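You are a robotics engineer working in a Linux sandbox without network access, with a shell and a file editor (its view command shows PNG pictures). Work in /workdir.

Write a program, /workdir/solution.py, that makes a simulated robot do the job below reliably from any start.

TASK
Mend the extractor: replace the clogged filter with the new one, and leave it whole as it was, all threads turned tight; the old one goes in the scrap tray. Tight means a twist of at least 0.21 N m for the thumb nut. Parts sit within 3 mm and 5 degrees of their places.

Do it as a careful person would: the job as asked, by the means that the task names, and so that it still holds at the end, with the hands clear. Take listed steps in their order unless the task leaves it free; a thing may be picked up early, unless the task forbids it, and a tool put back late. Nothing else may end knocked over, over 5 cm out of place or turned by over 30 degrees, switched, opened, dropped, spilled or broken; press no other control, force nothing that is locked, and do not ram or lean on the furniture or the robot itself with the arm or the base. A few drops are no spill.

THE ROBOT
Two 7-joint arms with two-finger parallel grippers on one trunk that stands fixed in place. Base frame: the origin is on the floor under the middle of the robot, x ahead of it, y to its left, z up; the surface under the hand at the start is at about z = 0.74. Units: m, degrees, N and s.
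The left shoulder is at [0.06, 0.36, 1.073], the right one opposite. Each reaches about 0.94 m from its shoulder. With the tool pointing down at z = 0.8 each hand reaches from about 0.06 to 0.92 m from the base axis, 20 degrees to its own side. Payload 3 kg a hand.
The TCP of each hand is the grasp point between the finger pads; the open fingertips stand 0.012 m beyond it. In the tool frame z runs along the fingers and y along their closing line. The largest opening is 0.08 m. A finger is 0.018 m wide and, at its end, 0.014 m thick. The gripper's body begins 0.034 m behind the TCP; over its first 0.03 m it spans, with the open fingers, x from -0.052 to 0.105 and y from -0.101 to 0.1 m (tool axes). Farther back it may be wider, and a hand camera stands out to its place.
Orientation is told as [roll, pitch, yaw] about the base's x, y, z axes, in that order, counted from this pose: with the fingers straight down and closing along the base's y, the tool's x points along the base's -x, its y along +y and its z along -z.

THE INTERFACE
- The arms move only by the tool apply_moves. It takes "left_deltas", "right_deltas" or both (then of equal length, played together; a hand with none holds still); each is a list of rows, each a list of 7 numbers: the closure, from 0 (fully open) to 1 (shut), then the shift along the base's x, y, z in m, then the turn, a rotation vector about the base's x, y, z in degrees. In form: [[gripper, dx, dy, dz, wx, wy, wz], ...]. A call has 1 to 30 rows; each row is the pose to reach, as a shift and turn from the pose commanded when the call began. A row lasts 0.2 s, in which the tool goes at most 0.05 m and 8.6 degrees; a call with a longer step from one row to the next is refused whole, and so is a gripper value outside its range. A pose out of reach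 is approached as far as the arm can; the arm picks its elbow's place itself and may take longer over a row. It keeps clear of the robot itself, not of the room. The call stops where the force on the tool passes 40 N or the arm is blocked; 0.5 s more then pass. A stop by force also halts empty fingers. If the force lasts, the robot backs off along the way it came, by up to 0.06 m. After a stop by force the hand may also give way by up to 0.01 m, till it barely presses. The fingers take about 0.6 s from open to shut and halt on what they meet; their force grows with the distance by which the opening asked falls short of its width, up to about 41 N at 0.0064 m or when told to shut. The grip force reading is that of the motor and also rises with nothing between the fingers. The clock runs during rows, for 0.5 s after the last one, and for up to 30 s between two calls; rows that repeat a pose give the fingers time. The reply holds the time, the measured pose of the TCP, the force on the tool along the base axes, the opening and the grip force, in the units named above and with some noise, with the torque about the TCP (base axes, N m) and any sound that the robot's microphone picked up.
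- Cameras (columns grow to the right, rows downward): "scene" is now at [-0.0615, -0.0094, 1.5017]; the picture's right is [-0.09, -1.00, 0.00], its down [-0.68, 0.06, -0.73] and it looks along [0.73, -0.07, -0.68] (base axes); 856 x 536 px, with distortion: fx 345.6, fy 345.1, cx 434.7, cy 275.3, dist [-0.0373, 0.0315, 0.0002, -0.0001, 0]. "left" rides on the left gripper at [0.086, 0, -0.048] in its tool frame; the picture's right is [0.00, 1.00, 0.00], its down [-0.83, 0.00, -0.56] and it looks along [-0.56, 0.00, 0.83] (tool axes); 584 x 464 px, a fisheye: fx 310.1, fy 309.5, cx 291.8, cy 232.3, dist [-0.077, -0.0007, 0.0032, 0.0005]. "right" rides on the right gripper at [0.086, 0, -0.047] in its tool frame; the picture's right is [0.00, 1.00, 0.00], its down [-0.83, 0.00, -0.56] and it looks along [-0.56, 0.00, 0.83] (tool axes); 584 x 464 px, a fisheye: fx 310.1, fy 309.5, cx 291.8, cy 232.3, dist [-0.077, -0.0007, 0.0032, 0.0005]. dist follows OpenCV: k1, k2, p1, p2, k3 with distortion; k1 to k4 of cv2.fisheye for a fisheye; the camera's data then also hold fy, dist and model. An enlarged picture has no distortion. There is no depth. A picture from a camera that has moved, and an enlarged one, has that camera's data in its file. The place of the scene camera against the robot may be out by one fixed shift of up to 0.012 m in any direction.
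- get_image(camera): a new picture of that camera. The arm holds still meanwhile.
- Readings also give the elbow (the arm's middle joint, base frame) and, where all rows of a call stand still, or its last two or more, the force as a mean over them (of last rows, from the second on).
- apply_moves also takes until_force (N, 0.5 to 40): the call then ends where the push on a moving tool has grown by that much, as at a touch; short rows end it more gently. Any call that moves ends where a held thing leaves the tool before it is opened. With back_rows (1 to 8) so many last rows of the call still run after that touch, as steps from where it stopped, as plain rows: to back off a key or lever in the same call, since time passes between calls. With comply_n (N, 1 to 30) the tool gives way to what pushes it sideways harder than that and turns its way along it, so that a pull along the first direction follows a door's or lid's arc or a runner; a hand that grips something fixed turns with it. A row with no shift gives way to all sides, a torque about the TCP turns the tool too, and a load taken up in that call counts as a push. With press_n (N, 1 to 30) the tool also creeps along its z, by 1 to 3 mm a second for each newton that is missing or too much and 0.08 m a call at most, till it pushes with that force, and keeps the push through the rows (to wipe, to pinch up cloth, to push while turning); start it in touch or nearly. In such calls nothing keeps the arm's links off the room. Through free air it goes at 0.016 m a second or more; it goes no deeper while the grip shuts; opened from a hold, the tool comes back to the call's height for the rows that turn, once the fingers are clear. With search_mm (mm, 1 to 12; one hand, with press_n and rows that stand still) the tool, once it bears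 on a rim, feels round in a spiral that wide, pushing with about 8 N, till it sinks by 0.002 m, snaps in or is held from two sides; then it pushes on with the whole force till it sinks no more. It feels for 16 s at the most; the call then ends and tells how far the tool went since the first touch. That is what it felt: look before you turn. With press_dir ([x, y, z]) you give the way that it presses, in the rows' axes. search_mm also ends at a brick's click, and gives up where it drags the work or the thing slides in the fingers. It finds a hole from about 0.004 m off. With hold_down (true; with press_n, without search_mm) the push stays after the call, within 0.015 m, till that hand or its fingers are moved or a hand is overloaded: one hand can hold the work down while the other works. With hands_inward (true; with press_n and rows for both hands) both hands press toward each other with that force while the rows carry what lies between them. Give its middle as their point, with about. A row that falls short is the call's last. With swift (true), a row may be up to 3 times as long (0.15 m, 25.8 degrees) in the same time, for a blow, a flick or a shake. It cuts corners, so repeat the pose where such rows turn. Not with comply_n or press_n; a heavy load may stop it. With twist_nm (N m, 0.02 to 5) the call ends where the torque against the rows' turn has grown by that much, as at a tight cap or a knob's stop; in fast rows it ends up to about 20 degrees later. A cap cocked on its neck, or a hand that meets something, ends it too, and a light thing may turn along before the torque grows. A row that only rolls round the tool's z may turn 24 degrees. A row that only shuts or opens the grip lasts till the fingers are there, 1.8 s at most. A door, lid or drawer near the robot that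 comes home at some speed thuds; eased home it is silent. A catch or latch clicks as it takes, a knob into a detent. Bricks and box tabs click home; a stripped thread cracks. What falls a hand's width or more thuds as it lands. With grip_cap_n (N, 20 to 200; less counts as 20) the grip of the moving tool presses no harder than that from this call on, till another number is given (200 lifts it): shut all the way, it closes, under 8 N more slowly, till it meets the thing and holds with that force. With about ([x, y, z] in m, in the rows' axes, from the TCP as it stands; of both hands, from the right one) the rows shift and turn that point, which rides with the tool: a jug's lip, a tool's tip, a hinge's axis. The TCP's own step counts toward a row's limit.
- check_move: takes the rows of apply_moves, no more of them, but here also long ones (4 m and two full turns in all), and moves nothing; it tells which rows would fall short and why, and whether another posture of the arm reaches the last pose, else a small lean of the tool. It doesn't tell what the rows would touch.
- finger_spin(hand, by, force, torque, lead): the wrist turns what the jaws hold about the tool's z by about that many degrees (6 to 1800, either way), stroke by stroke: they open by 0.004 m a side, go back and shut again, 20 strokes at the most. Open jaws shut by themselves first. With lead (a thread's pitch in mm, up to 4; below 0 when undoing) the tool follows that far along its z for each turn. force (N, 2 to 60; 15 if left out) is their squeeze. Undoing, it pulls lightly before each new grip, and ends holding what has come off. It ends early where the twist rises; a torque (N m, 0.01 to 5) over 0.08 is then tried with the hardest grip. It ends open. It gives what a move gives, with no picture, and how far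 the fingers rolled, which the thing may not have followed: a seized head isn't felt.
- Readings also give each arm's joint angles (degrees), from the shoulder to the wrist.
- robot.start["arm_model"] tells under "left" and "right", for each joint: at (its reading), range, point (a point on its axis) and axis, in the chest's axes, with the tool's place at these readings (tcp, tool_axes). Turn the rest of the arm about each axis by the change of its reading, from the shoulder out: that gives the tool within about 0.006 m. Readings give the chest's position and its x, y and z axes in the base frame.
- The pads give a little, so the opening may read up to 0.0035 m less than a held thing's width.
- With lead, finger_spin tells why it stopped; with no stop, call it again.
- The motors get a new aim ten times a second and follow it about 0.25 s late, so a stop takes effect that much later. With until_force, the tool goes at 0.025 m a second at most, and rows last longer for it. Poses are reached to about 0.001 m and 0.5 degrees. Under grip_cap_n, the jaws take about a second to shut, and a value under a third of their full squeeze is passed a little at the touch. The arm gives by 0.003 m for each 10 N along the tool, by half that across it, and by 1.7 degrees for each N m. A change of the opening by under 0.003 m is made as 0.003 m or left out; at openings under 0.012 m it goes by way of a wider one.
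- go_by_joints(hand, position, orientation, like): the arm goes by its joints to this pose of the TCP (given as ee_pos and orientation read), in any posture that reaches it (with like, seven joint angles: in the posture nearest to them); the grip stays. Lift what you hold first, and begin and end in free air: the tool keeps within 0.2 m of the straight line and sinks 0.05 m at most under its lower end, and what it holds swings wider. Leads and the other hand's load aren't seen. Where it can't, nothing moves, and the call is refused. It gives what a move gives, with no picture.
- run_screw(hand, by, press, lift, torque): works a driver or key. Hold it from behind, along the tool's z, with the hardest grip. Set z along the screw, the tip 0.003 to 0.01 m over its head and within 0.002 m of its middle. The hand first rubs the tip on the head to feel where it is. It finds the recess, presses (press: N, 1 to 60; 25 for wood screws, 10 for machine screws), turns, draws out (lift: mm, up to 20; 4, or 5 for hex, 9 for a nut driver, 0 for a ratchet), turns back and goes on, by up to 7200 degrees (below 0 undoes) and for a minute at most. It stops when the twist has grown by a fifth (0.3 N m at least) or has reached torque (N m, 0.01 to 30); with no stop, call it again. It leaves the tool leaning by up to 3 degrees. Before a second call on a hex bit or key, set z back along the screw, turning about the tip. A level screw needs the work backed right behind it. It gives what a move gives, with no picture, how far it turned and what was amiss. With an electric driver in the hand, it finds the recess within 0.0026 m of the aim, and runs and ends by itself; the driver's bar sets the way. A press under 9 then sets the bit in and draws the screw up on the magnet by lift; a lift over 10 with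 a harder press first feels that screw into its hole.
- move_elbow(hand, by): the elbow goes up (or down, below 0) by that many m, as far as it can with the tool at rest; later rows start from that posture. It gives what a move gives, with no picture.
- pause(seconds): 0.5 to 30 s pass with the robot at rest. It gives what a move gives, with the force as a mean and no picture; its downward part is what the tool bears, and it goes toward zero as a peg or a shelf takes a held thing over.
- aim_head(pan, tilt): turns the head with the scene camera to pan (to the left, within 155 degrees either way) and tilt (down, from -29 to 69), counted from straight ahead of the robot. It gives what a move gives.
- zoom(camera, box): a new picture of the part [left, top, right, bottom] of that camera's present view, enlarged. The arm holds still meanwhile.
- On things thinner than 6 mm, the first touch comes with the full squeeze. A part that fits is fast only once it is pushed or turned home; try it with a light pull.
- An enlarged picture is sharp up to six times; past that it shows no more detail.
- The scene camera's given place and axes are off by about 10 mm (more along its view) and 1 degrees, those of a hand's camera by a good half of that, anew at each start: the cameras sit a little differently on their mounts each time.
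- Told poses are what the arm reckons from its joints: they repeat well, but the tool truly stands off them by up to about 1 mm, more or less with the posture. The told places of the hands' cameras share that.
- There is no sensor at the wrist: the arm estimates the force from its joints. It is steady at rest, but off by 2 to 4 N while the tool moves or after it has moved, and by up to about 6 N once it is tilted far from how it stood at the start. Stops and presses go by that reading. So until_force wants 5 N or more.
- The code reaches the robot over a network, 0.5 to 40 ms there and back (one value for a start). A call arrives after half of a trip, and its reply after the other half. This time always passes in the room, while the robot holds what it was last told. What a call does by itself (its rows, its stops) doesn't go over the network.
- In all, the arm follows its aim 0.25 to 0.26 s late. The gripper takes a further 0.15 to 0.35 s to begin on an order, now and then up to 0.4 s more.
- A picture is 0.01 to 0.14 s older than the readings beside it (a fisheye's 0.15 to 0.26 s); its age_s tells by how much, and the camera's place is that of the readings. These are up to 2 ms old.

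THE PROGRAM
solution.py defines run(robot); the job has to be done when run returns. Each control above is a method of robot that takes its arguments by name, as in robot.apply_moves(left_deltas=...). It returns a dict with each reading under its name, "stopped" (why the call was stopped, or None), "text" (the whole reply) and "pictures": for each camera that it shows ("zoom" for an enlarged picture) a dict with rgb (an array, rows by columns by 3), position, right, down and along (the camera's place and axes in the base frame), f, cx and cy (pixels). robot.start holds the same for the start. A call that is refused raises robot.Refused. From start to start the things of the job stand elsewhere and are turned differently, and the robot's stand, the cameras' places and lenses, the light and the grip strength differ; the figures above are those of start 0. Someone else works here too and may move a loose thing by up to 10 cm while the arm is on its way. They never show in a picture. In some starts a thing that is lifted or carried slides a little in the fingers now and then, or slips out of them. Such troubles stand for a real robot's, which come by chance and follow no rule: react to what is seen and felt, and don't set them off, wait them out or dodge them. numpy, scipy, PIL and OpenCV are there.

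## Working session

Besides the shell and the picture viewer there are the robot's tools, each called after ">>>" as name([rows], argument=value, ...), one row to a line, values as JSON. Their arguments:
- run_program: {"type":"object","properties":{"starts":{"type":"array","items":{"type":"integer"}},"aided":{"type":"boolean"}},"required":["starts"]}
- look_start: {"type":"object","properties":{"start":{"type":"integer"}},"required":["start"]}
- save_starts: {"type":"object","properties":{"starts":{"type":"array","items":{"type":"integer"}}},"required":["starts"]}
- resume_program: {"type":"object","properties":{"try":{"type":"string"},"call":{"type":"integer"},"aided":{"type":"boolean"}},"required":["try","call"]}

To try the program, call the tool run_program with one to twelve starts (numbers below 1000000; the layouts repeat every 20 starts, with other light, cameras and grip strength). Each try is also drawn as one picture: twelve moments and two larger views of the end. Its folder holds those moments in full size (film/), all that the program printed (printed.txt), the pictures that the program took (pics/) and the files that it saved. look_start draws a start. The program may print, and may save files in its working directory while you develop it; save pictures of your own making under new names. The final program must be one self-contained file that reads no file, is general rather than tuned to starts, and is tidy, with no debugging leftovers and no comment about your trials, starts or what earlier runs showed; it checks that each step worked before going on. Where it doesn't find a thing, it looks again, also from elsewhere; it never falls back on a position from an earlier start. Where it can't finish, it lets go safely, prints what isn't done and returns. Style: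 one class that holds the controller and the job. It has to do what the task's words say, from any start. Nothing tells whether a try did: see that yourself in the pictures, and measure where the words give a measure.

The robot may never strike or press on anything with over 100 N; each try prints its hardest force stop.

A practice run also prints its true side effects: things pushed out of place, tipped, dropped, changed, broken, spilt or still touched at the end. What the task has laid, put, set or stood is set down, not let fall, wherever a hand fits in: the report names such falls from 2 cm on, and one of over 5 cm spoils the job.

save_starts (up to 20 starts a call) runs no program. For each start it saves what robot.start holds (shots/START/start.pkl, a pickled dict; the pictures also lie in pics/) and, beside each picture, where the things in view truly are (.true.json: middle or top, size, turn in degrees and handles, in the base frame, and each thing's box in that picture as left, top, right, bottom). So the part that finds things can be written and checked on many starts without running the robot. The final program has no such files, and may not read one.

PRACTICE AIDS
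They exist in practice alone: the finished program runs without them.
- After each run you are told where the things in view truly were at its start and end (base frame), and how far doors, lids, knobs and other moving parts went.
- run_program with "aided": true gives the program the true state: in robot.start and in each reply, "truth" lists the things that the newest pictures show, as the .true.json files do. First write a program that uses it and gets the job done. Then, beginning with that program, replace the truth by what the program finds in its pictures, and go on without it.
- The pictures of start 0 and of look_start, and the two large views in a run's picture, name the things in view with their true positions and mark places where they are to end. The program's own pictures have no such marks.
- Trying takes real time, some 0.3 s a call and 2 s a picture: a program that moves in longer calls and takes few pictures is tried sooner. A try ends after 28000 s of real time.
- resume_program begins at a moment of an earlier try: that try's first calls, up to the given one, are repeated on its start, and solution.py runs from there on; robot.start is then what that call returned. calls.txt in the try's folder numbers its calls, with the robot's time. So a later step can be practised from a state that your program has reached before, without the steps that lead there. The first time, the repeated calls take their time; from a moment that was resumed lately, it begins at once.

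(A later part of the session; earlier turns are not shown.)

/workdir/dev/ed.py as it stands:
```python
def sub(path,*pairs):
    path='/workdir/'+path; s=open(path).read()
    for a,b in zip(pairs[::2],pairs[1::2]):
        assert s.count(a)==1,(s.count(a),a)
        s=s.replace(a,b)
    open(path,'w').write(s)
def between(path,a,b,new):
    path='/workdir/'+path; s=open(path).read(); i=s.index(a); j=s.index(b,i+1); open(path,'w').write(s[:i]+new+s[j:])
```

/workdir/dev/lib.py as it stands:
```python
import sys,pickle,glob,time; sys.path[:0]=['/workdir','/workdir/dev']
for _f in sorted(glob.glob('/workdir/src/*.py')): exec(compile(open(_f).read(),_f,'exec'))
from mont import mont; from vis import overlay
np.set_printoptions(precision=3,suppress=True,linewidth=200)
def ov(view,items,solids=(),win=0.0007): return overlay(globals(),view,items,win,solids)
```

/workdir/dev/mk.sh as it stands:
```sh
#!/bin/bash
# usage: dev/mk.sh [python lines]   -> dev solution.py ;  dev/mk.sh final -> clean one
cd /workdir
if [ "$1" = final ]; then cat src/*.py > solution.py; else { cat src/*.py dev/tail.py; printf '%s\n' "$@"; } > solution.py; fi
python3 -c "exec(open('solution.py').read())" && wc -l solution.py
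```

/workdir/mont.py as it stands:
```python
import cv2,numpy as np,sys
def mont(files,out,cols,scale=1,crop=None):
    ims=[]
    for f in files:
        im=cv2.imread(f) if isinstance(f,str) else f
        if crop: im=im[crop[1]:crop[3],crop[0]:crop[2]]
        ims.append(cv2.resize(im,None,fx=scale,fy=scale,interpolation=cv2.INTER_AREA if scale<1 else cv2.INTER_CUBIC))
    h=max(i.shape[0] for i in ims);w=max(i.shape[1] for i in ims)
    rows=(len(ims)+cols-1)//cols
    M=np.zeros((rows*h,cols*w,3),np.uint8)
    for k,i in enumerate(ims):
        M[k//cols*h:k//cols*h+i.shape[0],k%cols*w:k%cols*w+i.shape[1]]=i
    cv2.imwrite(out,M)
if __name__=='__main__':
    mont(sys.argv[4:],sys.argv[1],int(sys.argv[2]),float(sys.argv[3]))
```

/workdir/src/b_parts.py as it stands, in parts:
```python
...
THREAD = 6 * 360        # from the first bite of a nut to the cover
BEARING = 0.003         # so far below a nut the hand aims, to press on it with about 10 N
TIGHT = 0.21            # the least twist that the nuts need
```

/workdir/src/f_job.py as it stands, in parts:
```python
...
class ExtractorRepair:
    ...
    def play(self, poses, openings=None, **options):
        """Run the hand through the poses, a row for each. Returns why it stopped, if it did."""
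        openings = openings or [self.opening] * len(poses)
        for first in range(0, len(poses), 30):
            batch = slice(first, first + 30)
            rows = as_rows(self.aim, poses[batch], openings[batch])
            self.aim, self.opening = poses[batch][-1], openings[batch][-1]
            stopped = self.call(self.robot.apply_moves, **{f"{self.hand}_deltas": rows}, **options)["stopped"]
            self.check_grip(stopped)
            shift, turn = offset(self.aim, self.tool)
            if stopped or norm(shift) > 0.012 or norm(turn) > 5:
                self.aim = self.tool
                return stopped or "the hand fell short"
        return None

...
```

```bash
cd /workdir && grep -v "turn -90" runs/019*/trace.txt | cut -c1-170
```

```text
 654  819.5 l resume off [ 0.1 -0.2  0.1]
 654  819.5 l == screw second nut
 660  826.4 l   recog extractor #62 [607.8 -6.1 740.0 y144.3 t0.0] d[-0.6  0.9  0.6] [['0.72/112']] 0.4s
 661  826.4 l   located extractor err [-0.2 -0.1 -0.3] true yaw -36.0 tilt 0
 667  833.7 l   recog second nut #63 [563.0 25.7 859.3 y-5.6 t0.0] d[ 0.4 -1.1 -0.7] [['0.97/145', '0.66/201']] 0.1s
 668  833.7 l   located second nut err [-0.  -0.3 -0.2] true yaw 54.0 tilt 0
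 671  836.1 l   confirm second nut #64 0.95/71 [-0.1 -0.   0.1]
 728  958.2 l   turn -15 -75 lag [ 0.2 -0.1  1.5] 0.1 [562.4  26. ] F [-1.4, 1.0, 8.8] Mz 0.06 w 0.0265
 729  959.3 l   turn -15 -60 lag [ 0.2 -0.2  1.5] 0.3 [562.4  25.9] F [-1.2, 0.8, 6.3] Mz 0.13 w 0.0265
 730  960.5 l   turn -15 -45 lag [ 0.1 -0.3  1.5] -0.2 [562.3  25.8] F [-1.2, 0.2, 7.6] Mz -0.01 w 0.0265
 731  961.6 l   turn -15 -30 lag [ 0.1 -0.4  1.5] 0.2 [562.3  25.7] F [-0.2, -0.6, 8.1] Mz 0.01 w 0.0265
 732  962.7 l   turn -15 -15 lag [-0.  -0.4  1.5] -0.2 [562.2  25.7] F [-0.4, 0.3, 7.3] Mz 0.0 w 0.0265
 733  963.9 l   turn -15 0 lag [-0.1 -0.5  1.5] 0.2 [562.1  25.6] F [-0.2, -0.7, 7.1] Mz 0.1 w 0.0265
 735  968.4 l   turn -15 15 lag [ 0.1 -0.   1.7] 0.4 [562.2  26. ] F [0.3, -1.2, 5.7] Mz 0.25 w 0.0265
 736  969.5 l   turn -6 21 lag [ 0.1 -0.   1.7] 0.2 [562.2  26. ] F [-2.0, 0.8, 8.6] Mz 0.23 w 0.0265
 737  970.6 l   turn -6 27 lag [ 0.2 -0.   1.7] 0.5 [562.3  26. ] F [0.5, -0.9, 5.4] Mz 0.33 w 0.0265
 738  971.8 l   turn -6 33 lag [ 0.3 -0.1  1.6] 0.8 [562.4  25.9] F [-0.5, 0.1, 6.5] Mz 0.43 w 0.0265
 739  972.9 l   turn -6 39 lag [ 0.4 -0.2  1.5] 0.7 [562.5  25.8] F [-1.4, -0.1, 7.8] Mz 0.18 w 0.0265
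 740  974.0 l   turn -6 45 lag [ 0.5 -0.4  1.5] 0.8 [562.6  25.6] F [-0.6, -0.5, 5.9] Mz 0.45 w 0.0265
 741  975.3 l   turn -6 51 lag [ 0.6 -0.5  1.4] 1.0 [562.7  25.5] F [0.4, -3.7, 7.1] Mz 0.54 w 0.0265
 751  986.6 l   recog second nut #65 [561.5 26.3 853.6 y-52.1 t0.0] d[-1.2  0.8  0.6] [['0.95/145', '0.64/201']] 0.1s
 752  986.6 l   located second nut err [-0.5  0.3  0.1] true yaw 8.0 tilt 0
 752  986.6 l == screw first nut
 758  993.6 l   recog extractor #66 [606.7 -5.3 740.0 y143.9 t0.0] d[-1.1  0.8  0. ] [['0.59/115']] 0.3s
 759  993.6 l   located extractor err [ 0.7  0.7 -0.3] true yaw -36.0 tilt 0
 765 1000.9 l   recog first nut #67 [650.6 -38.4 859.4 y-5.8 t0.0] d[-0.8 -0.8 -1.2] [['0.97/145', '0.63/201']] 0.1s
 766 1000.9 l   located first nut err [-0.4 -0.4 -0.1] true yaw 54.0 tilt 0
 769 1003.3 l   confirm first nut #68 0.95/71 [ 0.1 -0.2  0.1]
 814 1105.8 l   turn -6 -354 lag [0.3 0.1 1.2] 0.4 [653.  -37.2] F [-0.1, 0.8, 5.6] Mz 0.12 w 0.0265
 815 1106.9 l   turn -6 -348 lag [0.3 0.1 1.2] 0.6 [653.  -37.2] F [1.3, -0.2, 5.6] Mz 0.08 w 0.0265
 816 1108.5 l   turn -78 -270 lag [0.3 0.1 1.2] 0.3 [653.  -37.2] F [-1.4, -1.0, 5.6] Mz 0.18 w 0.0265
 822 1122.0 l   turn -15 -75 lag [0.4 0.2 1.5] 0.2 [653.3 -37. ] F [-0.5, 0.4, 6.6] Mz 0.07 w 0.0265
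 823 1123.2 l   turn -15 -60 lag [0.4 0.2 1.4] 0.2 [653.3 -37. ] F [-0.6, -0.5, 5.3] Mz 0.01 w 0.0265
 824 1124.3 l   turn -15 -45 lag [0.4 0.2 1.5] 0.4 [653.3 -37. ] F [-0.8, -0.6, 6.0] Mz 0.11 w 0.0265
 825 1125.5 l   turn -15 -30 lag [0.4 0.2 1.5] 0.5 [653.3 -37. ] F [0.6, -1.1, 7.2] Mz 0.06 w 0.0265
 826 1126.6 l   turn -15 -15 lag [0.4 0.2 1.5] 0.4 [653.3 -37. ] F [-0.8, 0.1, 7.8] Mz 0.13 w 0.0265
 827 1127.7 l   turn -15 0 lag [0.4 0.2 1.5] 0.6 [653.3 -37. ] F [-0.4, -0.2, 6.6] Mz 0.21 w 0.0265
 829 1131.8 l   turn -15 15 lag [-0.2  0.3  0.8] 0.9 [652.8 -36.9] F [-2.5, 0.6, 5.9] Mz 0.35 w 0.0265
 830 1132.9 l   turn -6 21 lag [-0.2  0.4  0.7] 0.7 [652.8 -36.8] F [-1.0, 0.0, 4.8] Mz 0.34 w 0.0265
 831 1134.1 l   turn -6 27 lag [0.  0.4 0.7] 1.1 [653.  -36.8] F [-2.0, 0.1, 5.5] Mz 0.29 w 0.0265
 832 1135.2 l   turn -6 33 lag [0.2 0.4 0.7] 1.2 [653.2 -36.8] F [-1.5, 0.2, 4.5] Mz 0.43 w 0.0265
 833 1136.4 l   turn -6 39 lag [0.3 0.4 0.7] 1.3 [653.3 -36.8] F [1.3, 0.5, 3.9] Mz 0.51 w 0.0265
 843 1147.7 l   recog first nut #69 [653.4 -36.7 853.5 y-41.8 t0.0] d[-0.   0.2  0.5] [['0.96/148', '0.70/204']] 0.1s
 844 1147.7 l   located first nut err [-0.6  0.3  0. ] true yaw 18.0 tilt 0
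 846 1152.3 l   swing [10.7, 39.4, 29.3, 87.6, -21.8, 58.7, -32.6] -> [-7.3, -61.6, 1.8, 159.1, 1.6, 82.5, -6.7] [-0.1771, 0.3269, 1.296]
 846 1152.3 l end cpu 3 elbow 0.3269 {'extractor': '[606.7 -5.3 740.0 y143.9 t0.0]', 'old filter': '[738.3 -221.1 743.4 y147.6 t0.0]', 'cover': '[606.2 -4.5 848.0 y144.1 
```

```bash
cd /workdir && sed -i 's/^BEARING = 0.003 /BEARING = 0.004 /' src/b_parts.py && python3 - <<'E'
import sys; sys.path.insert(0,'dev')
from ed import *
sub('src/f_job.py','return stopped or "the hand fell short"','return (stopped or "the hand fell short").split(";")[0]')
E
dev/mk.sh; cat > dev/sum.sh <<'E'
#!/bin/bash
# short digest of runs: dev/sum.sh 020
cd /workdir
for d in runs/$1_*; do echo "--- $d"; grep -h "SETBACK\|FAULT\|   !\|None \[" $d/trace.txt | cut -c1-${W:-140} | head -${N:-12}
echo "lower: $(grep ' lower ' $d/trace.txt | awk '{printf "%s ", $5}')"
echo "tight at: $(grep -B1 'recog.*nut' $d/trace.txt | grep 'turn -' | awk '{printf "%s ", $6}') swings $(grep -c swing $d/trace.txt) $(tail -1 $d/trace.txt | cut -d'{' -f1)"; done
E
chmod +x dev/sum.sh
```

```text
1358 solution.py
```

>>> run_program(starts=[200,201,202,203,205,206,211,213], aided=true)

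```text
start 200: the program ran to its end; ended at 1401 s after 1041 calls; force stops 0; side effects: none; picture: runs/020_start200/film.png
truly, at the start (base frame, m): fume extractor middle [0.768, 0.025, 0.802], turned -118.0 degrees; new filter middle [0.684, 0.224, 0.775], turned 39.0 degrees; filter cover middle [0.768, 0.025, 0.86], turned -118.0 degrees; thumb nut middle [0.794, 0.073, 0.861], turned -118.0 degrees; thumb nut middle [0.742, -0.024, 0.861], turned -118.0 degrees; clogged filter middle [0.768, 0.025, 0.818], turned -118.0 degrees; scrap tray inside top [0.672, -0.216, 0.744], turned -77.0 degrees; spares tray middle [0.708, 0.232, 0.744], turned -82.0 degrees; scrap tray middle [0.672, -0.216, 0.755], turned -77.0 degrees; yellow t-shirt middle [0.849, 0.517, 0.772], its own corners (two of the hem, then the upper outer ends) [[0.844, 0.596, 0.741], [0.853, 0.524, 0.741], [0.751, 0.468, 0.741], [0.926, 0.572, 0.741]], the middle of its top edge [0.827, 0.434, 0.745], 20% lying open
truly, at the end (base frame, m): fume extractor middle [0.766, 0.026, 0.802], turned -120.0 degrees; new filter middle [0.766, 0.026, 0.818], turned 35.0 degrees; filter cover middle [0.765, 0.026, 0.86], turned -120.0 degrees; thumb nut middle [0.793, 0.074, 0.861], turned -61.0 degrees; thumb nut middle [0.738, -0.021, 0.861], turned -64.0 degrees; clogged filter middle [0.672, -0.216, 0.774], turned -119.0 degrees; scrap tray inside top [0.672, -0.216, 0.744], turned -77.0 degrees
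The second nut is tight at 0.42 N m.
The first nut is tight at 0.41 N m.
The filter is replaced.

start 201: the program ran to its end; ended at 1223 s after 897 calls; force stops 0; side effects: none; picture: runs/020_start201/film.png
truly, at the start (base frame, m): fume extractor middle [0.754, 0.101, 0.802], turned -130.0 degrees; new filter middle [0.739, 0.312, 0.775], turned 130.0 degrees; filter cover middle [0.754, 0.101, 0.86], turned -130.0 degrees; thumb nut middle [0.789, 0.143, 0.861], turned -130.0 degrees; thumb nut middle [0.719, 0.059, 0.861], turned -130.0 degrees; clogged filter middle [0.754, 0.101, 0.818], turned -130.0 degrees; scrap tray inside top [0.659, -0.114, 0.744], turned -91.0 degrees; scrap tray middle [0.659, -0.114, 0.755], turned -91.0 degrees; spares tray middle [0.745, 0.364, 0.744], turned -64.0 degrees
truly, at the end (base frame, m): fume extractor middle [0.755, 0.103, 0.802], turned -132.0 degrees; new filter middle [0.756, 0.103, 0.818], turned 122.0 degrees; filter cover middle [0.755, 0.102, 0.86], turned -132.0 degrees; thumb nut middle [0.791, 0.144, 0.861], turned -48.0 degrees; thumb nut middle [0.718, 0.062, 0.861], turned -76.0 degrees; clogged filter middle [0.659, -0.113, 0.774], turned -135.0 degrees; scrap tray inside top [0.659, -0.114, 0.744], turned -91.0 degrees
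The second nut is tight at 0.38 N m.
The first nut is tight at 0.40 N m.
The filter is replaced.

start 202: the program ran to its end; ended at 1357 s after 1008 calls; force stops 1, the hardest at 44 N; side effects: fx scrap was pushed out of place; picture: runs/020_start202/film.png
truly, at the start (base frame, m): fume extractor middle [0.748, 0.062, 0.802], turned -110.0 degrees; new filter middle [0.666, 0.276, 0.775], turned -97.0 degrees; filter cover middle [0.748, 0.062, 0.86], turned -110.0 degrees; thumb nut middle [0.767, 0.113, 0.861], turned -110.0 degrees; thumb nut middle [0.729, 0.01, 0.861], turned -110.0 degrees; clogged filter middle [0.748, 0.062, 0.818], turned -110.0 degrees; scrap tray inside top [0.611, -0.167, 0.744], turned -97.0 degrees; scrap tray middle [0.611, -0.167, 0.755], turned -97.0 degrees; spares tray middle [0.622, 0.281, 0.744], turned -97.0 degrees
truly, at the end (base frame, m): fume extractor middle [0.747, 0.063, 0.802], turned -110.0 degrees; new filter middle [0.748, 0.063, 0.818], turned -106.0 degrees; filter cover middle [0.747, 0.063, 0.86], turned -109.0 degrees; thumb nut middle [0.766, 0.114, 0.861], turned -66.0 degrees; thumb nut middle [0.729, 0.011, 0.861], turned -60.0 degrees; clogged filter middle [0.572, -0.253, 0.774], turned -103.0 degrees; scrap tray inside top [0.569, -0.252, 0.744], turned -110.0 degrees
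Trying again: the scrap tray has moved.
Trying again: the new filter has moved.
The second nut is tight at 0.52 N m.
The first nut is tight at 0.51 N m.
The filter is replaced.

start 203: the program ran to its end; ended at 1267 s after 933 calls; force stops 0; side effects: none; picture: runs/020_start203/film.png
truly, at the start (base frame, m): fume extractor middle [0.639, 0.093, 0.802], turned -95.0 degrees; new filter middle [0.619, 0.332, 0.775], turned 31.0 degrees; filter cover middle [0.639, 0.093, 0.86], turned -95.0 degrees; thumb nut middle [0.643, 0.148, 0.861], turned -95.0 degrees; thumb nut middle [0.635, 0.038, 0.861], turned -95.0 degrees; clogged filter middle [0.639, 0.093, 0.818], turned -95.0 degrees; scrap tray inside top [0.636, -0.173, 0.744], turned -84.0 degrees; scrap tray middle [0.636, -0.173, 0.755], turned -84.0 degrees; spares tray middle [0.641, 0.312, 0.744], turned -82.0 degrees
truly, at the end (base frame, m): fume extractor middle [0.639, 0.093, 0.802], turned -99.0 degrees; new filter middle [0.639, 0.093, 0.818], turned 24.0 degrees; filter cover middle [0.638, 0.092, 0.86], turned -99.0 degrees; thumb nut middle [0.647, 0.147, 0.861], turned -45.0 degrees; thumb nut middle [0.63, 0.038, 0.861], turned -86.0 degrees; clogged filter middle [0.639, -0.17, 0.774], turned -100.0 degrees; scrap tray inside top [0.636, -0.173, 0.744], turned -84.0 degrees
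Trying again: the fingers missed the second nut.
The second nut is tight at 0.46 N m.
The first nut is tight at 0.47 N m.
The filter is replaced.

start 205: the program ran to its end; ended at 1278 s after 940 calls; force stops 0; side effects: none; picture: runs/020_start205/film.png
truly, at the start (base frame, m): fume extractor middle [0.666, 0.002, 0.802], turned -114.0 degrees; new filter middle [0.665, 0.204, 0.775], turned 157.0 degrees; filter cover middle [0.666, 0.002, 0.86], turned -114.0 degrees; thumb nut middle [0.689, 0.052, 0.861], turned -114.0 degrees; thumb nut middle [0.643, -0.048, 0.861], turned -114.0 degrees; clogged filter middle [0.666, 0.002, 0.818], turned -114.0 degrees; scrap tray inside top [0.728, -0.211, 0.744], turned -90.0 degrees; scrap tray middle [0.728, -0.211, 0.755], turned -90.0 degrees; spares tray middle [0.696, 0.249, 0.744], turned -80.0 degrees
truly, at the end (base frame, m): fume extractor middle [0.661, 0.004, 0.802], turned -116.0 degrees; new filter middle [0.661, 0.005, 0.818], turned 133.0 degrees; filter cover middle [0.662, 0.004, 0.86], turned -116.0 degrees; thumb nut middle [0.685, 0.054, 0.861], turned -57.0 degrees; thumb nut middle [0.637, -0.045, 0.861], turned -65.0 degrees; clogged filter middle [0.727, -0.213, 0.774], turned -118.0 degrees; scrap tray inside top [0.728, -0.211, 0.744], turned -90.0 degrees
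The second nut is tight at 0.39 N m.
The first nut is tight at 0.43 N m.
The filter is replaced.

start 206: the program ran to its end; ended at 2971 s after 2277 calls; force stops 0; side effects: none; picture: runs/020_start206/film.png
truly, at the start (base frame, m): fume extractor middle [0.672, -0.105, 0.802], turned -157.0 degrees; new filter middle [0.739, 0.102, 0.775], turned -139.0 degrees; filter cover middle [0.672, -0.105, 0.86], turned -157.0 degrees; thumb nut middle [0.723, -0.083, 0.861], turned -157.0 degrees; thumb nut middle [0.622, -0.127, 0.861], turned -157.0 degrees; clogged filter middle [0.672, -0.105, 0.818], turned -157.0 degrees; scrap tray inside top [0.777, -0.351, 0.744], turned -116.0 degrees; spares tray middle [0.77, 0.128, 0.744], turned -82.0 degrees; scrap tray middle [0.777, -0.351, 0.755], turned -116.0 degrees
truly, at the end (base frame, m): fume extractor middle [0.674, -0.105, 0.802], turned -158.0 degrees; new filter middle [0.739, 0.102, 0.775], turned -139.0 degrees; filter cover middle [0.606, -0.45, 0.751], turned -150.0 degrees; thumb nut middle [0.7, -0.23, 0.747], turned -45.0 degrees; thumb nut middle [0.63, -0.271, 0.747], turned -74.0 degrees; clogged filter middle [0.779, -0.351, 0.774], turned -163.0 degrees; scrap tray inside top [0.778, -0.351, 0.744], turned -116.0 degrees
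Trying again: the old filter does not go into its place.
Trying again: the scrap tray is not to be found.
Trying again: the scrap tray is not to be found.
Trying again: the scrap tray is not to be found.
Trying again: the scrap tray is not to be found.
Setback: the scrap tray is not to be found.
Trying again: the scrap tray is not to be found.
Trying again: the scrap tray is not to be found.
Trying again: the scrap tray is not to be found.
Trying again: the scrap tray is not to be found.
Trying again: the scrap tray is not to be found.
Setback: the scrap tray is not to be found.
Trying again: the scrap tray is not to be found.
Trying again: the scrap tray is not to be found.
Trying again: the scrap tray is not to be found.
Trying again: the scrap tray is not to be found.
Trying again: the scrap tray is not to be found.
Setback: the scrap tray is not to be found.
Not done: the old filter is not in its place; the new filter is not in its place; the cover is not in its place; the first nut is not in its place; the second nut is not in its place; the first nut is not tightened; the second nut is not tightened.

start 211: the program ran to its end; ended at 3021 s after 2187 calls; force stops 0; side effects: none; picture: runs/020_start211/film.png
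truly, at the start (base frame, m): fume extractor middle [0.785, 0.125, 0.802], turned -88.0 degrees; new filter middle [0.644, 0.334, 0.775], turned 13.0 degrees; filter cover middle [0.785, 0.125, 0.86], turned -88.0 degrees; thumb nut middle [0.783, 0.18, 0.861], turned -88.0 degrees; thumb nut middle [0.786, 0.07, 0.861], turned -88.0 degrees; clogged filter middle [0.785, 0.125, 0.818], turned -88.0 degrees; scrap tray inside top [0.731, -0.131, 0.744], turned -97.0 degrees; spares tray middle [0.652, 0.356, 0.744], turned -84.0 degrees; scrap tray middle [0.731, -0.131, 0.755], turned -97.0 degrees
truly, at the end (base frame, m): fume extractor middle [0.783, 0.125, 0.802], turned -87.0 degrees; new filter middle [0.644, 0.334, 0.775], turned 13.0 degrees; filter cover middle [0.555, 0.075, 0.751], turned -90.0 degrees; thumb nut middle [0.6, 0.176, 0.747], turned 15.0 degrees; thumb nut middle [0.641, 0.01, 0.747], turned 16.0 degrees; clogged filter middle [0.731, -0.133, 0.774], turned -99.0 degrees; scrap tray inside top [0.731, -0.131, 0.744], turned -97.0 degrees
Trying again: the scrap tray is not to be found.
Trying again: the scrap tray is not to be found.
Trying again: the scrap tray is not to be found.
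Trying again: the scrap tray is not to be found.
Trying again: the scrap tray is not to be found.
Setback: the scrap tray is not to be found.
Trying again: the scrap tray is not to be found.
Trying again: the scrap tray is not to be found.
Trying again: the scrap tray is not to be found.
Trying again: the scrap tray is not to be found.
Trying again: the scrap tray is not to be found.
Setback: the scrap tray is not to be found.
Trying again: the scrap tray is not to be found.
Trying again: the scrap tray is not to be found.
Trying again: the scrap tray is not to be found.
Trying again: the scrap tray is not to be found.
Trying again: the scrap tray is not to be found.
Setback: the scrap tray is not to be found.
Not done: the old filter is not in its place; the new filter is not in its place; the cover is not in its place; the first nut is not in its place; the second nut is not in its place; the first nut is not tightened; the second nut is not tightened.

start 213: the program ran to its end; ended at 1277 s after 949 calls; force stops 0; side effects: none; picture: runs/020_start213/film.png
truly, at the start (base frame, m): fume extractor middle [0.451, 0.011, 0.802], turned -28.0 degrees; new filter middle [0.515, 0.312, 0.775], turned -91.0 degrees; filter cover middle [0.451, 0.011, 0.86], turned -28.0 degrees; thumb nut middle [0.403, 0.037, 0.861], turned -28.0 degrees; thumb nut middle [0.5, -0.014, 0.861], turned -28.0 degrees; clogged filter middle [0.451, 0.011, 0.818], turned -28.0 degrees; scrap tray inside top [0.596, -0.181, 0.744], turned -117.0 degrees; spares tray middle [0.55, 0.27, 0.744], turned -119.0 degrees; scrap tray middle [0.596, -0.181, 0.755], turned -117.0 degrees; yellow t-shirt middle [0.699, 0.567, 0.772], its own corners (two of the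 hem, then the upper outer ends) [[0.694, 0.646, 0.741], [0.703, 0.574, 0.741], [0.601, 0.518, 0.741], [0.776, 0.622, 0.741]], the middle of its top edge [0.677, 0.483, 0.745], 20% lying open; fume extractor leaflet middle [0.854, 0.112, 0.873], turned -85.0 degrees
truly, at the end (base frame, m): fume extractor middle [0.456, 0.015, 0.802], turned -34.0 degrees; new filter middle [0.456, 0.014, 0.818], turned -99.0 degrees; filter cover middle [0.455, 0.015, 0.86], turned -34.0 degrees; thumb nut middle [0.41, 0.046, 0.861], turned 44.0 degrees; thumb nut middle [0.501, -0.016, 0.861], turned 13.0 degrees; clogged filter middle [0.594, -0.184, 0.774], turned -26.0 degrees; scrap tray inside top [0.597, -0.181, 0.744], turned -117.0 degrees
Trying again: the fingers missed the first nut.
Trying again: stopped in row 5 (left hand): the force on the tool changed by as much as was asked.
The second nut is tight at 0.50 N m.
The first nut is tight at 0.55 N m.
The filter is replaced.
```

```bash
cd /workdir && dev/sum.sh 020
```

```text
--- runs/020_start200
lower: 0.5 0.3 -0.6 -0.6 -0.2 -1.2 0.4 0.1 4.1 4.3 4.5 5.5 5.4 5.1 0.3 
tight at: 39 33  swings 13 1041 1401.2 l end cpu 31 elbow 0.501 
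--- runs/020_start201
lower: 0.7 -0.2 -0.9 -0.6 -0.1 0.7 0.6 0.6 
tight at: 36 39  swings 7  897 1222.6 l end cpu 28 elbow 0.4629 
--- runs/020_start202
 405  574.1 l SETBACK RuntimeError: the scrap tray has moved
 410  580.5 l    ! stopped in row 4 (left hand): the force on the tool passed its limit at 44 N (the readings are from after the stop); the 
 411  581.6 l    ! stopped in row 2 (left hand): the force on the tool changed by as much as was asked; the commanded pose now lies on the r
 520  712.0 l SETBACK RuntimeError: the new filter has moved
lower: -0.3 0.1 0.2 0.8 -1.2 0.0 0.2 -0.2 
tight at: 45 54  swings 6 1008 1357.3 l end cpu 37 elbow 0.4031 
--- runs/020_start203
   7    9.1 r   spot new filter #3 None [[]]
 657  844.8 l SETBACK RuntimeError: the fingers missed the second nut
lower: -0.1 0.3 -0.5 -0.8 -0.9 0.8 1.0 0.2 
tight at: 54 39  swings 7  933 1267.4 l end cpu 35 elbow 0.42 
--- runs/020_start205
lower: 0.2 0.8 -0.6 -2.1 -1.3 0.1 3.7 3.8 0.2 0.5 
tight at: 42 33  swings 6  940 1277.7 l end cpu 35 elbow 0.5341 
--- runs/020_start206
 576  697.3 r SETBACK RuntimeError: the old filter does not go into its place
 758  927.0 r SETBACK RuntimeError: the scrap tray is not to be found
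 851 1058.3 r SETBACK RuntimeError: the scrap tray is not to be found
 948 1188.6 r SETBACK RuntimeError: the scrap tray is not to be found
1041 1311.2 r SETBACK RuntimeError: the scrap tray is not to be found
1135 1437.9 r SETBACK RuntimeError: the scrap tray is not to be found
1137 1440.2 r SETBACK RuntimeError: the scrap tray is not to be found
1233 1569.0 r SETBACK RuntimeError: the scrap tray is not to be found
1329 1701.3 r SETBACK RuntimeError: the scrap tray is not to be found
1423 1826.6 r SETBACK RuntimeError: the scrap tray is not to be found
1519 1955.3 r SETBACK RuntimeError: the scrap tray is not to be found
1613 2081.1 r SETBACK RuntimeError: the scrap tray is not to be found
lower: 0.5 -0.1 -0.7 4.5 4.3 4.6 4.5 4.3 4.5 4.4 4.7 4.3 4.4 4.4 4.7 4.6 4.6 4.4 -0.5 -5.6 
tight at:  swings 55 2277 2971.2 r end cpu 181 elbow 0.3291 
--- runs/020_start211
 558  773.6 r SETBACK RuntimeError: the scrap tray is not to be found
 652  907.9 r SETBACK RuntimeError: the scrap tray is not to be found
 747 1042.7 r SETBACK RuntimeError: the scrap tray is not to be found
 843 1177.3 r SETBACK RuntimeError: the scrap tray is not to be found
 938 1307.4 r SETBACK RuntimeError: the scrap tray is not to be found
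1033 1436.9 r SETBACK RuntimeError: the scrap tray is not to be found
1035 1439.2 r SETBACK RuntimeError: the scrap tray is not to be found
1131 1569.5 r SETBACK RuntimeError: the scrap tray is not to be found
1226 1702.2 r SETBACK RuntimeError: the scrap tray is not to be found
1322 1834.0 r SETBACK RuntimeError: the scrap tray is not to be found
1419 1966.9 r SETBACK RuntimeError: the scrap tray is not to be found
1514 2097.1 r SETBACK RuntimeError: the scrap tray is not to be found
lower: 0.3 -0.2 -0.3 0.4 -3.4 
tight at:  swings 59 2187 3021.3 r end cpu 192 elbow 0.367 
--- runs/020_start213
 605  779.6 l SETBACK RuntimeError: the fingers missed the first nut
 639  822.3 l    ! stopped in row 5 (left hand): the force on the tool changed by as much as was asked; the commanded pose now lies on the r
 639  822.3 l SETBACK RuntimeError: stopped in row 5 (left hand): the force on the tool changed by as much as was asked
lower: -0.2 -0.1 -0.7 -0.4 -1.2 0.2 0.2 0.4 
tight at: 45 51  swings 6  949 1277.2 l end cpu 32 elbow 0.4118 
```

```bash
cd /workdir && awk '$1>=350 && $1<=530' runs/020_start202/trace.txt | cut -c1-175
```

```text
 354  513.2 l   lower 0.2 xy [-0.1 -0.1] F [-0.6, 2.1, 5.4]
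 364  525.2 l   recog cover #31 [505.2 44.7 740.0 y-119.8 t0.0] d[ 0.4 -0.1 -0.2] [['0.84/318', '0.75/214']] 0.1s
 365  525.2 l   located cover err [0.2 0.7 0.5] true yaw -121.0 tilt 0
 365  525.2 l == bring old filter True
 371  533.2 l   recog extractor #32 [746.9 62.6 740.0 y-108.3 t0.0] d[0.2 0.1 0. ] [['0.76/507']] 0.5s
 372  533.2 l   located extractor err [-0.1  0.6 -0.3] true yaw -109.0 tilt 0
 378  540.5 l   recog old filter #33 [747.7 62.2 787.3 y-109.2 t0.0] d[ 0.8 -0.4 -0.7] [['0.86/212']] 0.1s
 379  540.5 l   located old filter err [-0.3  1.2 -0.7] true yaw -109.0 tilt 0
 385  548.5 l   recog scrap tray #34 [610.5 -167.5 740.0 y83.5 t0.0] d[ 0.3 -0.5  1.8] [['0.56/430']] 0.1s
 386  548.5 l   located scrap tray err [-0.5 -0.5  0.2] true yaw -97.0 tilt 0
 386  548.5 l   grasps [(0, 0.8), (0, 0.8), (0, 0.8), (0, 0.8), (0, 0.8)] 0.6s
 387  548.5 l   plan pitch 0 q 0 from [747.7 62.2 835.3 y-94.2 t0.0] to [610.5 -167.5 792.0 y-96.5 t0.0] direct 0.1s
 390  553.0 l   confirm old filter #35 0.81/107 [ 0.1 -0.4  0.1]
 399  562.3 l   inhand #36 0.70/174 [-1.4  0.3 -0.5] [ 0.3 -0.6 -0. ] w 0.0547
 405  574.1 l   confirm scrap tray #37 0.06/151 [-0.2  0.  -0. ]
 405  574.1 l SETBACK RuntimeError: the scrap tray has moved
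 406  574.1 l   plan pitch 0 q 0 from [747.7 62.2 835.3 y-94.2 t0.0] to [600.0 50.0 788.0 y-90.0 t0.0] table 0.2s
 409  579.1 l   inhand #38 0.34/174 [-2.3 -0.1  0.6] [ 0.  -0.4  0. ] w 0.054
 410  580.5 l    ! stopped in row 4 (left hand): the force on the tool passed its limit at 44 N (the readings are from after the stop); the commanded pose is now the measured 
 411  581.6 l    ! stopped in row 2 (left hand): the force on the tool changed by as much as was asked; the commanded pose now lies on the row's line, as far along as the tool
 419  591.0 l   recog extractor #39 [747.0 62.5 740.0 y-108.4 t0.0] d[ 0.  -0.1  0. ] [['0.84/510']] 0.5s
 420  591.0 l   located extractor err [-0.   0.5 -0.3] true yaw -109.0 tilt 0
 426  598.3 l   recog old filter #40 None  [[], []] 0.8s
 432  606.1 l   recog old filter #41 [604.0 70.2 747.8 y-17.1 t19.6]  [[], ['0.92/336', '0.92/335']] 0.8s
 438  614.4 l   recog old filter #42 [604.3 71.1 748.2 y-17.9 t18.5] d[0.3 0.9 0.4] [['0.86/355']] 0.1s
 439  614.4 l   located old filter err [ 0.1  1.4 -0.3] true yaw -105.0 tilt 19
 445  622.2 l   recog scrap tray #43 [570.9 -251.8 740.0 y-108.3 t0.0] d[-39.6 -84.4   0. ] [[], ['0.48/301', '0.47/302']] 1.2s
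 451  630.4 l   recog scrap tray #44 [571.1 -251.4 740.0 y-108.9 t0.0] d[0.3 0.4 0. ] [['0.50/440'], ['0.48/440', '0.46/440']] 1.1s
 452  630.4 l   located scrap tray err [2.1 0.6 0.2] true yaw -110.0 tilt 0
 452  630.4 l   grasps [(-15, 0.5), (-15, 0.6), (-15, 0.6), (0, 0.6), (0, 0.6)] 0.6s
 453  630.4 l   plan pitch -15 q 0 from [609.6 58.1 794.0 y-50.0 t6.0] to [570.3 -250.5 791.8 y-48.9 t15.0] direct 0.1s
 457  637.5 l   confirm old filter #45 0.79/174 [ 0.2 -0.3  0. ]
 466  646.6 l   inhand #46 0.73/139 [-0.2  0.3 -0.6] [ 0.2  2.6 -0.1] w 0.0545
 471  655.1 l   confirm scrap tray #47 0.45/115 [-0.6 -0.1  0.3]
 472  655.1 l   inhand #48 0.73/179 [-0.3  0.1 -0.6] [ 0.1 -1.2 -0. ] w 0.0545
 487  668.1 l   lower 0.8 xy [-0.  -0.2] F [-2.0, 3.0, 4.5]
 492  676.5 l   swing [27.8, 62.1, 33.5, 69.8, -41.0, 45.0, 20.3] -> [-4.9, -61.6, 0.1, 159.1, 0.0, 82.5, -5.0] [-0.178, 0.34, 1.296]
 498  684.7 r   recog old filter #49 [572.6 -253.6 743.1 y-112.1 t0.0] d[ 1.3 -2.  -1.7] [['0.81/343']] 0.1s
 499  684.7 r   located old filter err [ 0.6 -0.6 -0.9] true yaw -103.0 tilt 0
 499  684.7 r == bring new filter True
 501  688.3 r   swing [-17.4, 6.9, 29.3, 134.2, -5.4, 39.8, -41.2] -> [-7.7, -61.7, 2.1, 159.1, 2.0, 82.5, -6.8] [-0.1771, -0.325, 1.295]
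 508  697.9 l   recog new filter #50 [664.0 276.4 744.9 y163.1 t0.0] d[ 4.  -0.1 -0.5] [['0.75/342']] 0.1s
 509  697.9 l   located new filter err [-2.   0.4 -0.1] true yaw -97.0 tilt 0
 515  705.7 l   recog extractor #51 [747.0 62.5 740.0 y-108.4 t0.0] d[0.1 0.  0. ] [['0.85/562']] 0.5s
 516  705.7 l   located extractor err [ 0.   0.5 -0.3] true yaw -109.0 tilt 0
 516  705.7 l   grasps [(0, 1.3), (0, 1.3), (0, 1.3), (0, 1.3), (0, 1.3)] 0.6s
 517  705.7 l   plan pitch 0 q 0 from [664.0 276.4 792.9 y-76.9 t0.0] to [747.0 62.5 836.0 y-78.4 t0.0] direct 0.1s
 520  712.0 l   confirm new filter #52 0.81/168 [2.  0.6 0. ]
 520  712.0 l SETBACK RuntimeError: the new filter has moved
 528  721.4 l   recog new filter #53 [665.9 276.5 744.6 y168.6 t0.0] d[ 1.9  0.1 -0.2] [['0.86/335']] 0.1s
 529  721.4 l   located new filter err [-0.1  0.5 -0.4] true yaw -97.0 tilt 0
```

```bash
cd /workdir && grep "scrap tray #" runs/020_start206/trace.txt | head -12 | cut -c1-175;  grep "scrap tray #" runs/020_start211/trace.txt | head -12 | cut -c1-175; grep -h "recog scrap" runs/020_start20[0135]/trace.txt runs/020_start213/trace.txt | cut -c1-175; cat dev/show.py
```

```text
   7    9.2 r   spot scrap tray #2 [751.3 -365.2 736.9 y62.6 t0.0] [['0.81/209', '0.81/209']]
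  49   58.4 r   spot scrap tray #6 [779.8 -349.4 733.8 y-115.6 t0.0] [['0.85/209', '0.84/209']]
 400  551.6 r   recog scrap tray #34 [779.8 -349.3 734.9 y-115.9 t0.0] d[0.  0.1 1.1] [['0.52/431'], ['0.45/430']] 1.1s
 423  578.1 r   confirm scrap tray #37 0.49/146 [-0.3 -0.9  0.1]
 611  738.5 r   recog scrap tray #55 [778.5 -350.9 745.5 y-116.6 t0.0] d[-1.3 -1.6 10.7] [['0.54/431'], ['0.54/431', '0.54/431']] 1.0s
 636  770.0 r   confirm scrap tray #58 0.50/137 [0.2 0.5 0.1]
 672  802.6 r   recog scrap tray #61 None  [[], []] 1.2s
 685  817.1 r   recog scrap tray #63 None  [[], []] 1.1s
 692  826.0 r   recog scrap tray #64 None  [[], []] 1.1s
 698  836.5 r   recog scrap tray #65 None  [[], []] 1.0s
 704  848.3 r   recog scrap tray #66 None  [[], []] 1.0s
 715  865.0 r   recog scrap tray #67 None  [[], []] 1.3s
   7    9.8 r   spot scrap tray #2 [732.9 -135.8 743.4 y83.2 t0.0] [['0.83/210', '0.83/210']]
  48   58.8 l   spot scrap tray #6 [723.6 -136.5 743.0 y83.3 t0.0] [['0.87/210', '0.86/210']]
 417  590.6 r   recog scrap tray #38 [731.0 -132.1 744.3 y-96.8 t0.0] d[7.4 4.4 1.3] [['0.45/431'], ['0.53/432', '0.53/432']] 1.0s
 439  616.3 r   confirm scrap tray #41 0.46/142 [ 1.2 -0.5 -0.1]
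 473  647.3 r   recog scrap tray #44 None  [[], []] 1.0s
 486  661.9 r   recog scrap tray #46 None  [[], []] 1.2s
 492  670.2 r   recog scrap tray #47 None  [[], []] 1.2s
 499  681.8 r   recog scrap tray #48 None  [[], []] 0.9s
 505  693.6 r   recog scrap tray #49 None  [[], []] 0.9s
 516  710.9 r   recog scrap tray #50 None  [[], []] 1.2s
 522  719.8 r   recog scrap tray #51 None  [[], []] 1.1s
 533  737.6 r   recog scrap tray #52 None  [[], []] 1.1s
 440  636.9 r   recog scrap tray #38 [671.1 -217.2 740.0 y-77.1 t0.0] d[1.3 1.4 1.9] [[], ['0.54/433', '0.48/433']] 1.0s
 399  563.6 l   recog scrap tray #34 [659.0 -114.7 740.0 y88.8 t0.0] d[-0.1  0.2 -0.9] [[], ['0.51/430', '0.49/430']] 0.9s
 398  563.0 r   recog scrap tray #37 [639.0 -170.9 740.0 y-84.6 t0.0] d[-3.9 -0.2  3.5] [['0.56/406']] 0.1s
 395  575.2 r   recog scrap tray #34 [727.5 -212.2 740.0 y90.7 t0.0] d[ 3.4  1.9 -4.3] [['0.53/441'], ['0.56/441', '0.55/441']] 0.9s
 396  553.7 r   recog scrap tray #34 [594.3 -184.4 740.0 y64.2 t0.0] d[ 1.5  1.4 -3.4] [['0.50/430'], ['0.45/430']] 1.0s
from lib import *
def load(run):
    S={e['n']:e for e in pickle.load(open(glob.glob('/workdir/runs/%s*/views.pkl'%run)[0] if not run[-1]=='/' else '/workdir/runs/'+run+'views.pkl','rb'))}
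    return S
def views_of(e):
    vs=[]
    for d in e['views']:
        v=make_view({**d['lens'],'rgb':cv2.imdecode(d['lens']['jpg'],1)},np.eye(4),d['blockers']); v.pose=d['pose']; vs.append(v)
    return vs
def fake(e):
    c=ExtractorRepair.__new__(ExtractorRepair); c.poses=dict(e['poses']); c.lost=e['lost']; c.held=e['held'] and SimpleNamespace(name=e['held']); c.rng=np.random.default_rng(1); c.seated=set(); return c
if __name__=='__main__':
    ims=[]
    for a in sys.argv[3:]:
        run,ns=a.split(':'); S=load(run+'/')
        for n in ns.split(','):
            e=S[int(n)]
            for v in views_of(e):
                p=e['pose'] if e['pose'] is not None else e.get('guess')
                im=ov(v,[] if p is None else [(SHAPES[e['name']],p)],[] if e['kind']=='held' else fake(e).solids(e['name']))
                im=cv2.resize(im,(584,584)); cv2.putText(im,'%s #%s %s %s'%(run[-6:],n,e['kind'],e['name']),(5,22),0,0.7,(0,0,255),2); ims.append(im)
    mont(ims,'/workdir/pics/m1.png',int(sys.argv[1]),float(sys.argv[2]))
```

```bash
cd /workdir && python3 dev/show.py 3 0.8 020_start206:34 020_start202:34,38,50; cat dev/dims.py dev/vis.py dev/lib.py
```

```text
import sys,pickle,glob; sys.path[:0]=['.','dev']
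exec(open('src/a_geom.py').read()); exec(open('src/c_vision.py').read())
from mont import mont; from vis import overlay
MOUNT_PLAY=[.004,.004,.005,.6,.6,.6]
np.set_printoptions(precision=2,suppress=True,linewidth=200)
def cover(l=0.136,w=0.058,th=0.005,bl=0.048,bw=0.014,bh=0.023): return model(prism(rectangle(l,w),0,th),prism(rectangle(bl,bw),th,bh,sharp=False))
def nut(r=0.014,k=0.005,hole=0.0032,top=0.015): return model(prism(circle(r,12),k,top,0.0025),prism(circle(0.006,12),0,k,0.0025),marking(circle(hole,12),top))
def cost(data,fn,p,win):
    sh=fn(**p); c=[]
    for views,T,sol in data:
        for v in views:
            m=match_edges(v,sh,T,win,sol)
            if m is None: continue
            e=np.abs(np.sum((project(v.lens,v.pose,placed(T,m.points))-m.targets)*m.across,axis=1)/m.scale)
            c+=list(np.where(m.found,np.minimum(e,win*0.7),win*0.7))
    return np.mean(c)
def tune(data,fn,p,free,rounds=((0.002,0.001),(0.0012,0.0004),(0.001,0.00015))):
    for win,st in rounds:
        data=[(v,fit_edges(v,fn(**p),T,free,sol).pose,sol) for v,T,sol in data]
        for k in p:
            c=[(cost(data,fn,{**p,k:p[k]+j*st},win),j) for j in(-2,-1,0,1,2)]
            p[k]+=min(c)[1]*st
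    fits=[fit_edges(v,fn(**p),T,free,sol) for v,T,sol in data]
    print({k:round(v*1000,2) for k,v in p.items()},round(min(c)[0]*1000,3),np.array([f.support for f in fits]))
    return p,fits
if __name__=='__main__':
  CD=[];ND=[];FD=[];M={}
  for f in sorted(glob.glob('runs/006*/log.pkl')):
    L=pickle.load(open(f,'rb'))
    pics=[r['pictures']['zoom'] for r in L if r['tag']=='calib' and 'zoom' in r['pictures']]
    t=[t for r in L for t in r.get('truth',[]) if t['name']=='filter cover'][0]
    T=frame([*t['centre'][:2],0.848],t['yaw'])
    views=[make_view(p,np.eye(4)) for p in pics]
    sol=sum([solids_at(nut(0.015),T@frame([s*0.055,0,0.005])) for s in(1,-1)],[])
    r=fit_edges(views,cover(),T,[.002,.002,.002,.01,.01,5],sol,(0.012,0.008,0.006,0.004,0.003),np.eye(4))
    r=fit_edges(views,cover(),r.pose,[.02,.02,.02,.01,.01,5],sol,(0.003,0.002,0.0015,0.001,0.001),r.mount)
    d=offset(T,r.pose); m=offset(np.eye(4),r.mount); M[f]=r.mount
    print(f[9:17],round(r.support,2),d[0]*1000,d[1][2].round(2),'mount',m[0]*1000,m[1], 'per view',*[offset(r.pose,fit_edges([v],cover(),r.pose,[.02,.02,.02,.01,.01,5],sol).pose)[0]*1000 for v in views])
    if len(CD)<4:
        CD.append((views,r.pose,sol)); ND+=[(views,r.pose@frame([s*0.055,0,0.005]),[]) for s in(1,-1)]
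  pickle.dump(M,open('dev/mounts.pkl','wb'))
  tune(CD,cover,dict(l=0.136,w=0.058,th=0.005,bl=0.048,bw=0.014,bh=0.023),[.01,.01,.0001,.01,.01,5])
  p,fits=tune(ND,nut,dict(r=0.014,k=0.005,hole=0.0032,top=0.015),[.01,.01,.0001,.01,.01,5])
  mont([overlay(globals(),v,[(cover(),CD[-1][1])]+[(nut(**p),f.pose) for f in fits[-2:]]) for v in CD[-1][0]],'pics/m1.png',2)
import cv2,numpy as np
def overlay(S,view,items,win=0.0007,solids=()):
    im=np.ascontiguousarray(np.asarray(view.lens['rgb'])[:,:,::-1]).copy()
    for shape,pose in items:
        m=S['match_edges'](view,shape,pose,win,list(solids))
        if m is None: continue
        px=S['project'](view.lens,view.pose,S['placed'](pose,m.points))
        for p,f in zip(px,m.found): cv2.circle(im,(int(p[0]*16),int(p[1]*16)),22,(0,255,0) if f else (255,0,255),-1,cv2.LINE_AA,4)
    return im
import sys,pickle,glob,time; sys.path[:0]=['/workdir','/workdir/dev']
for _f in sorted(glob.glob('/workdir/src/*.py')): exec(compile(open(_f).read(),_f,'exec'))
from mont import mont; from vis import overlay
np.set_printoptions(precision=3,suppress=True,linewidth=200)
def ov(view,items,solids=(),win=0.0007): return overlay(globals(),view,items,win,solids)
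```

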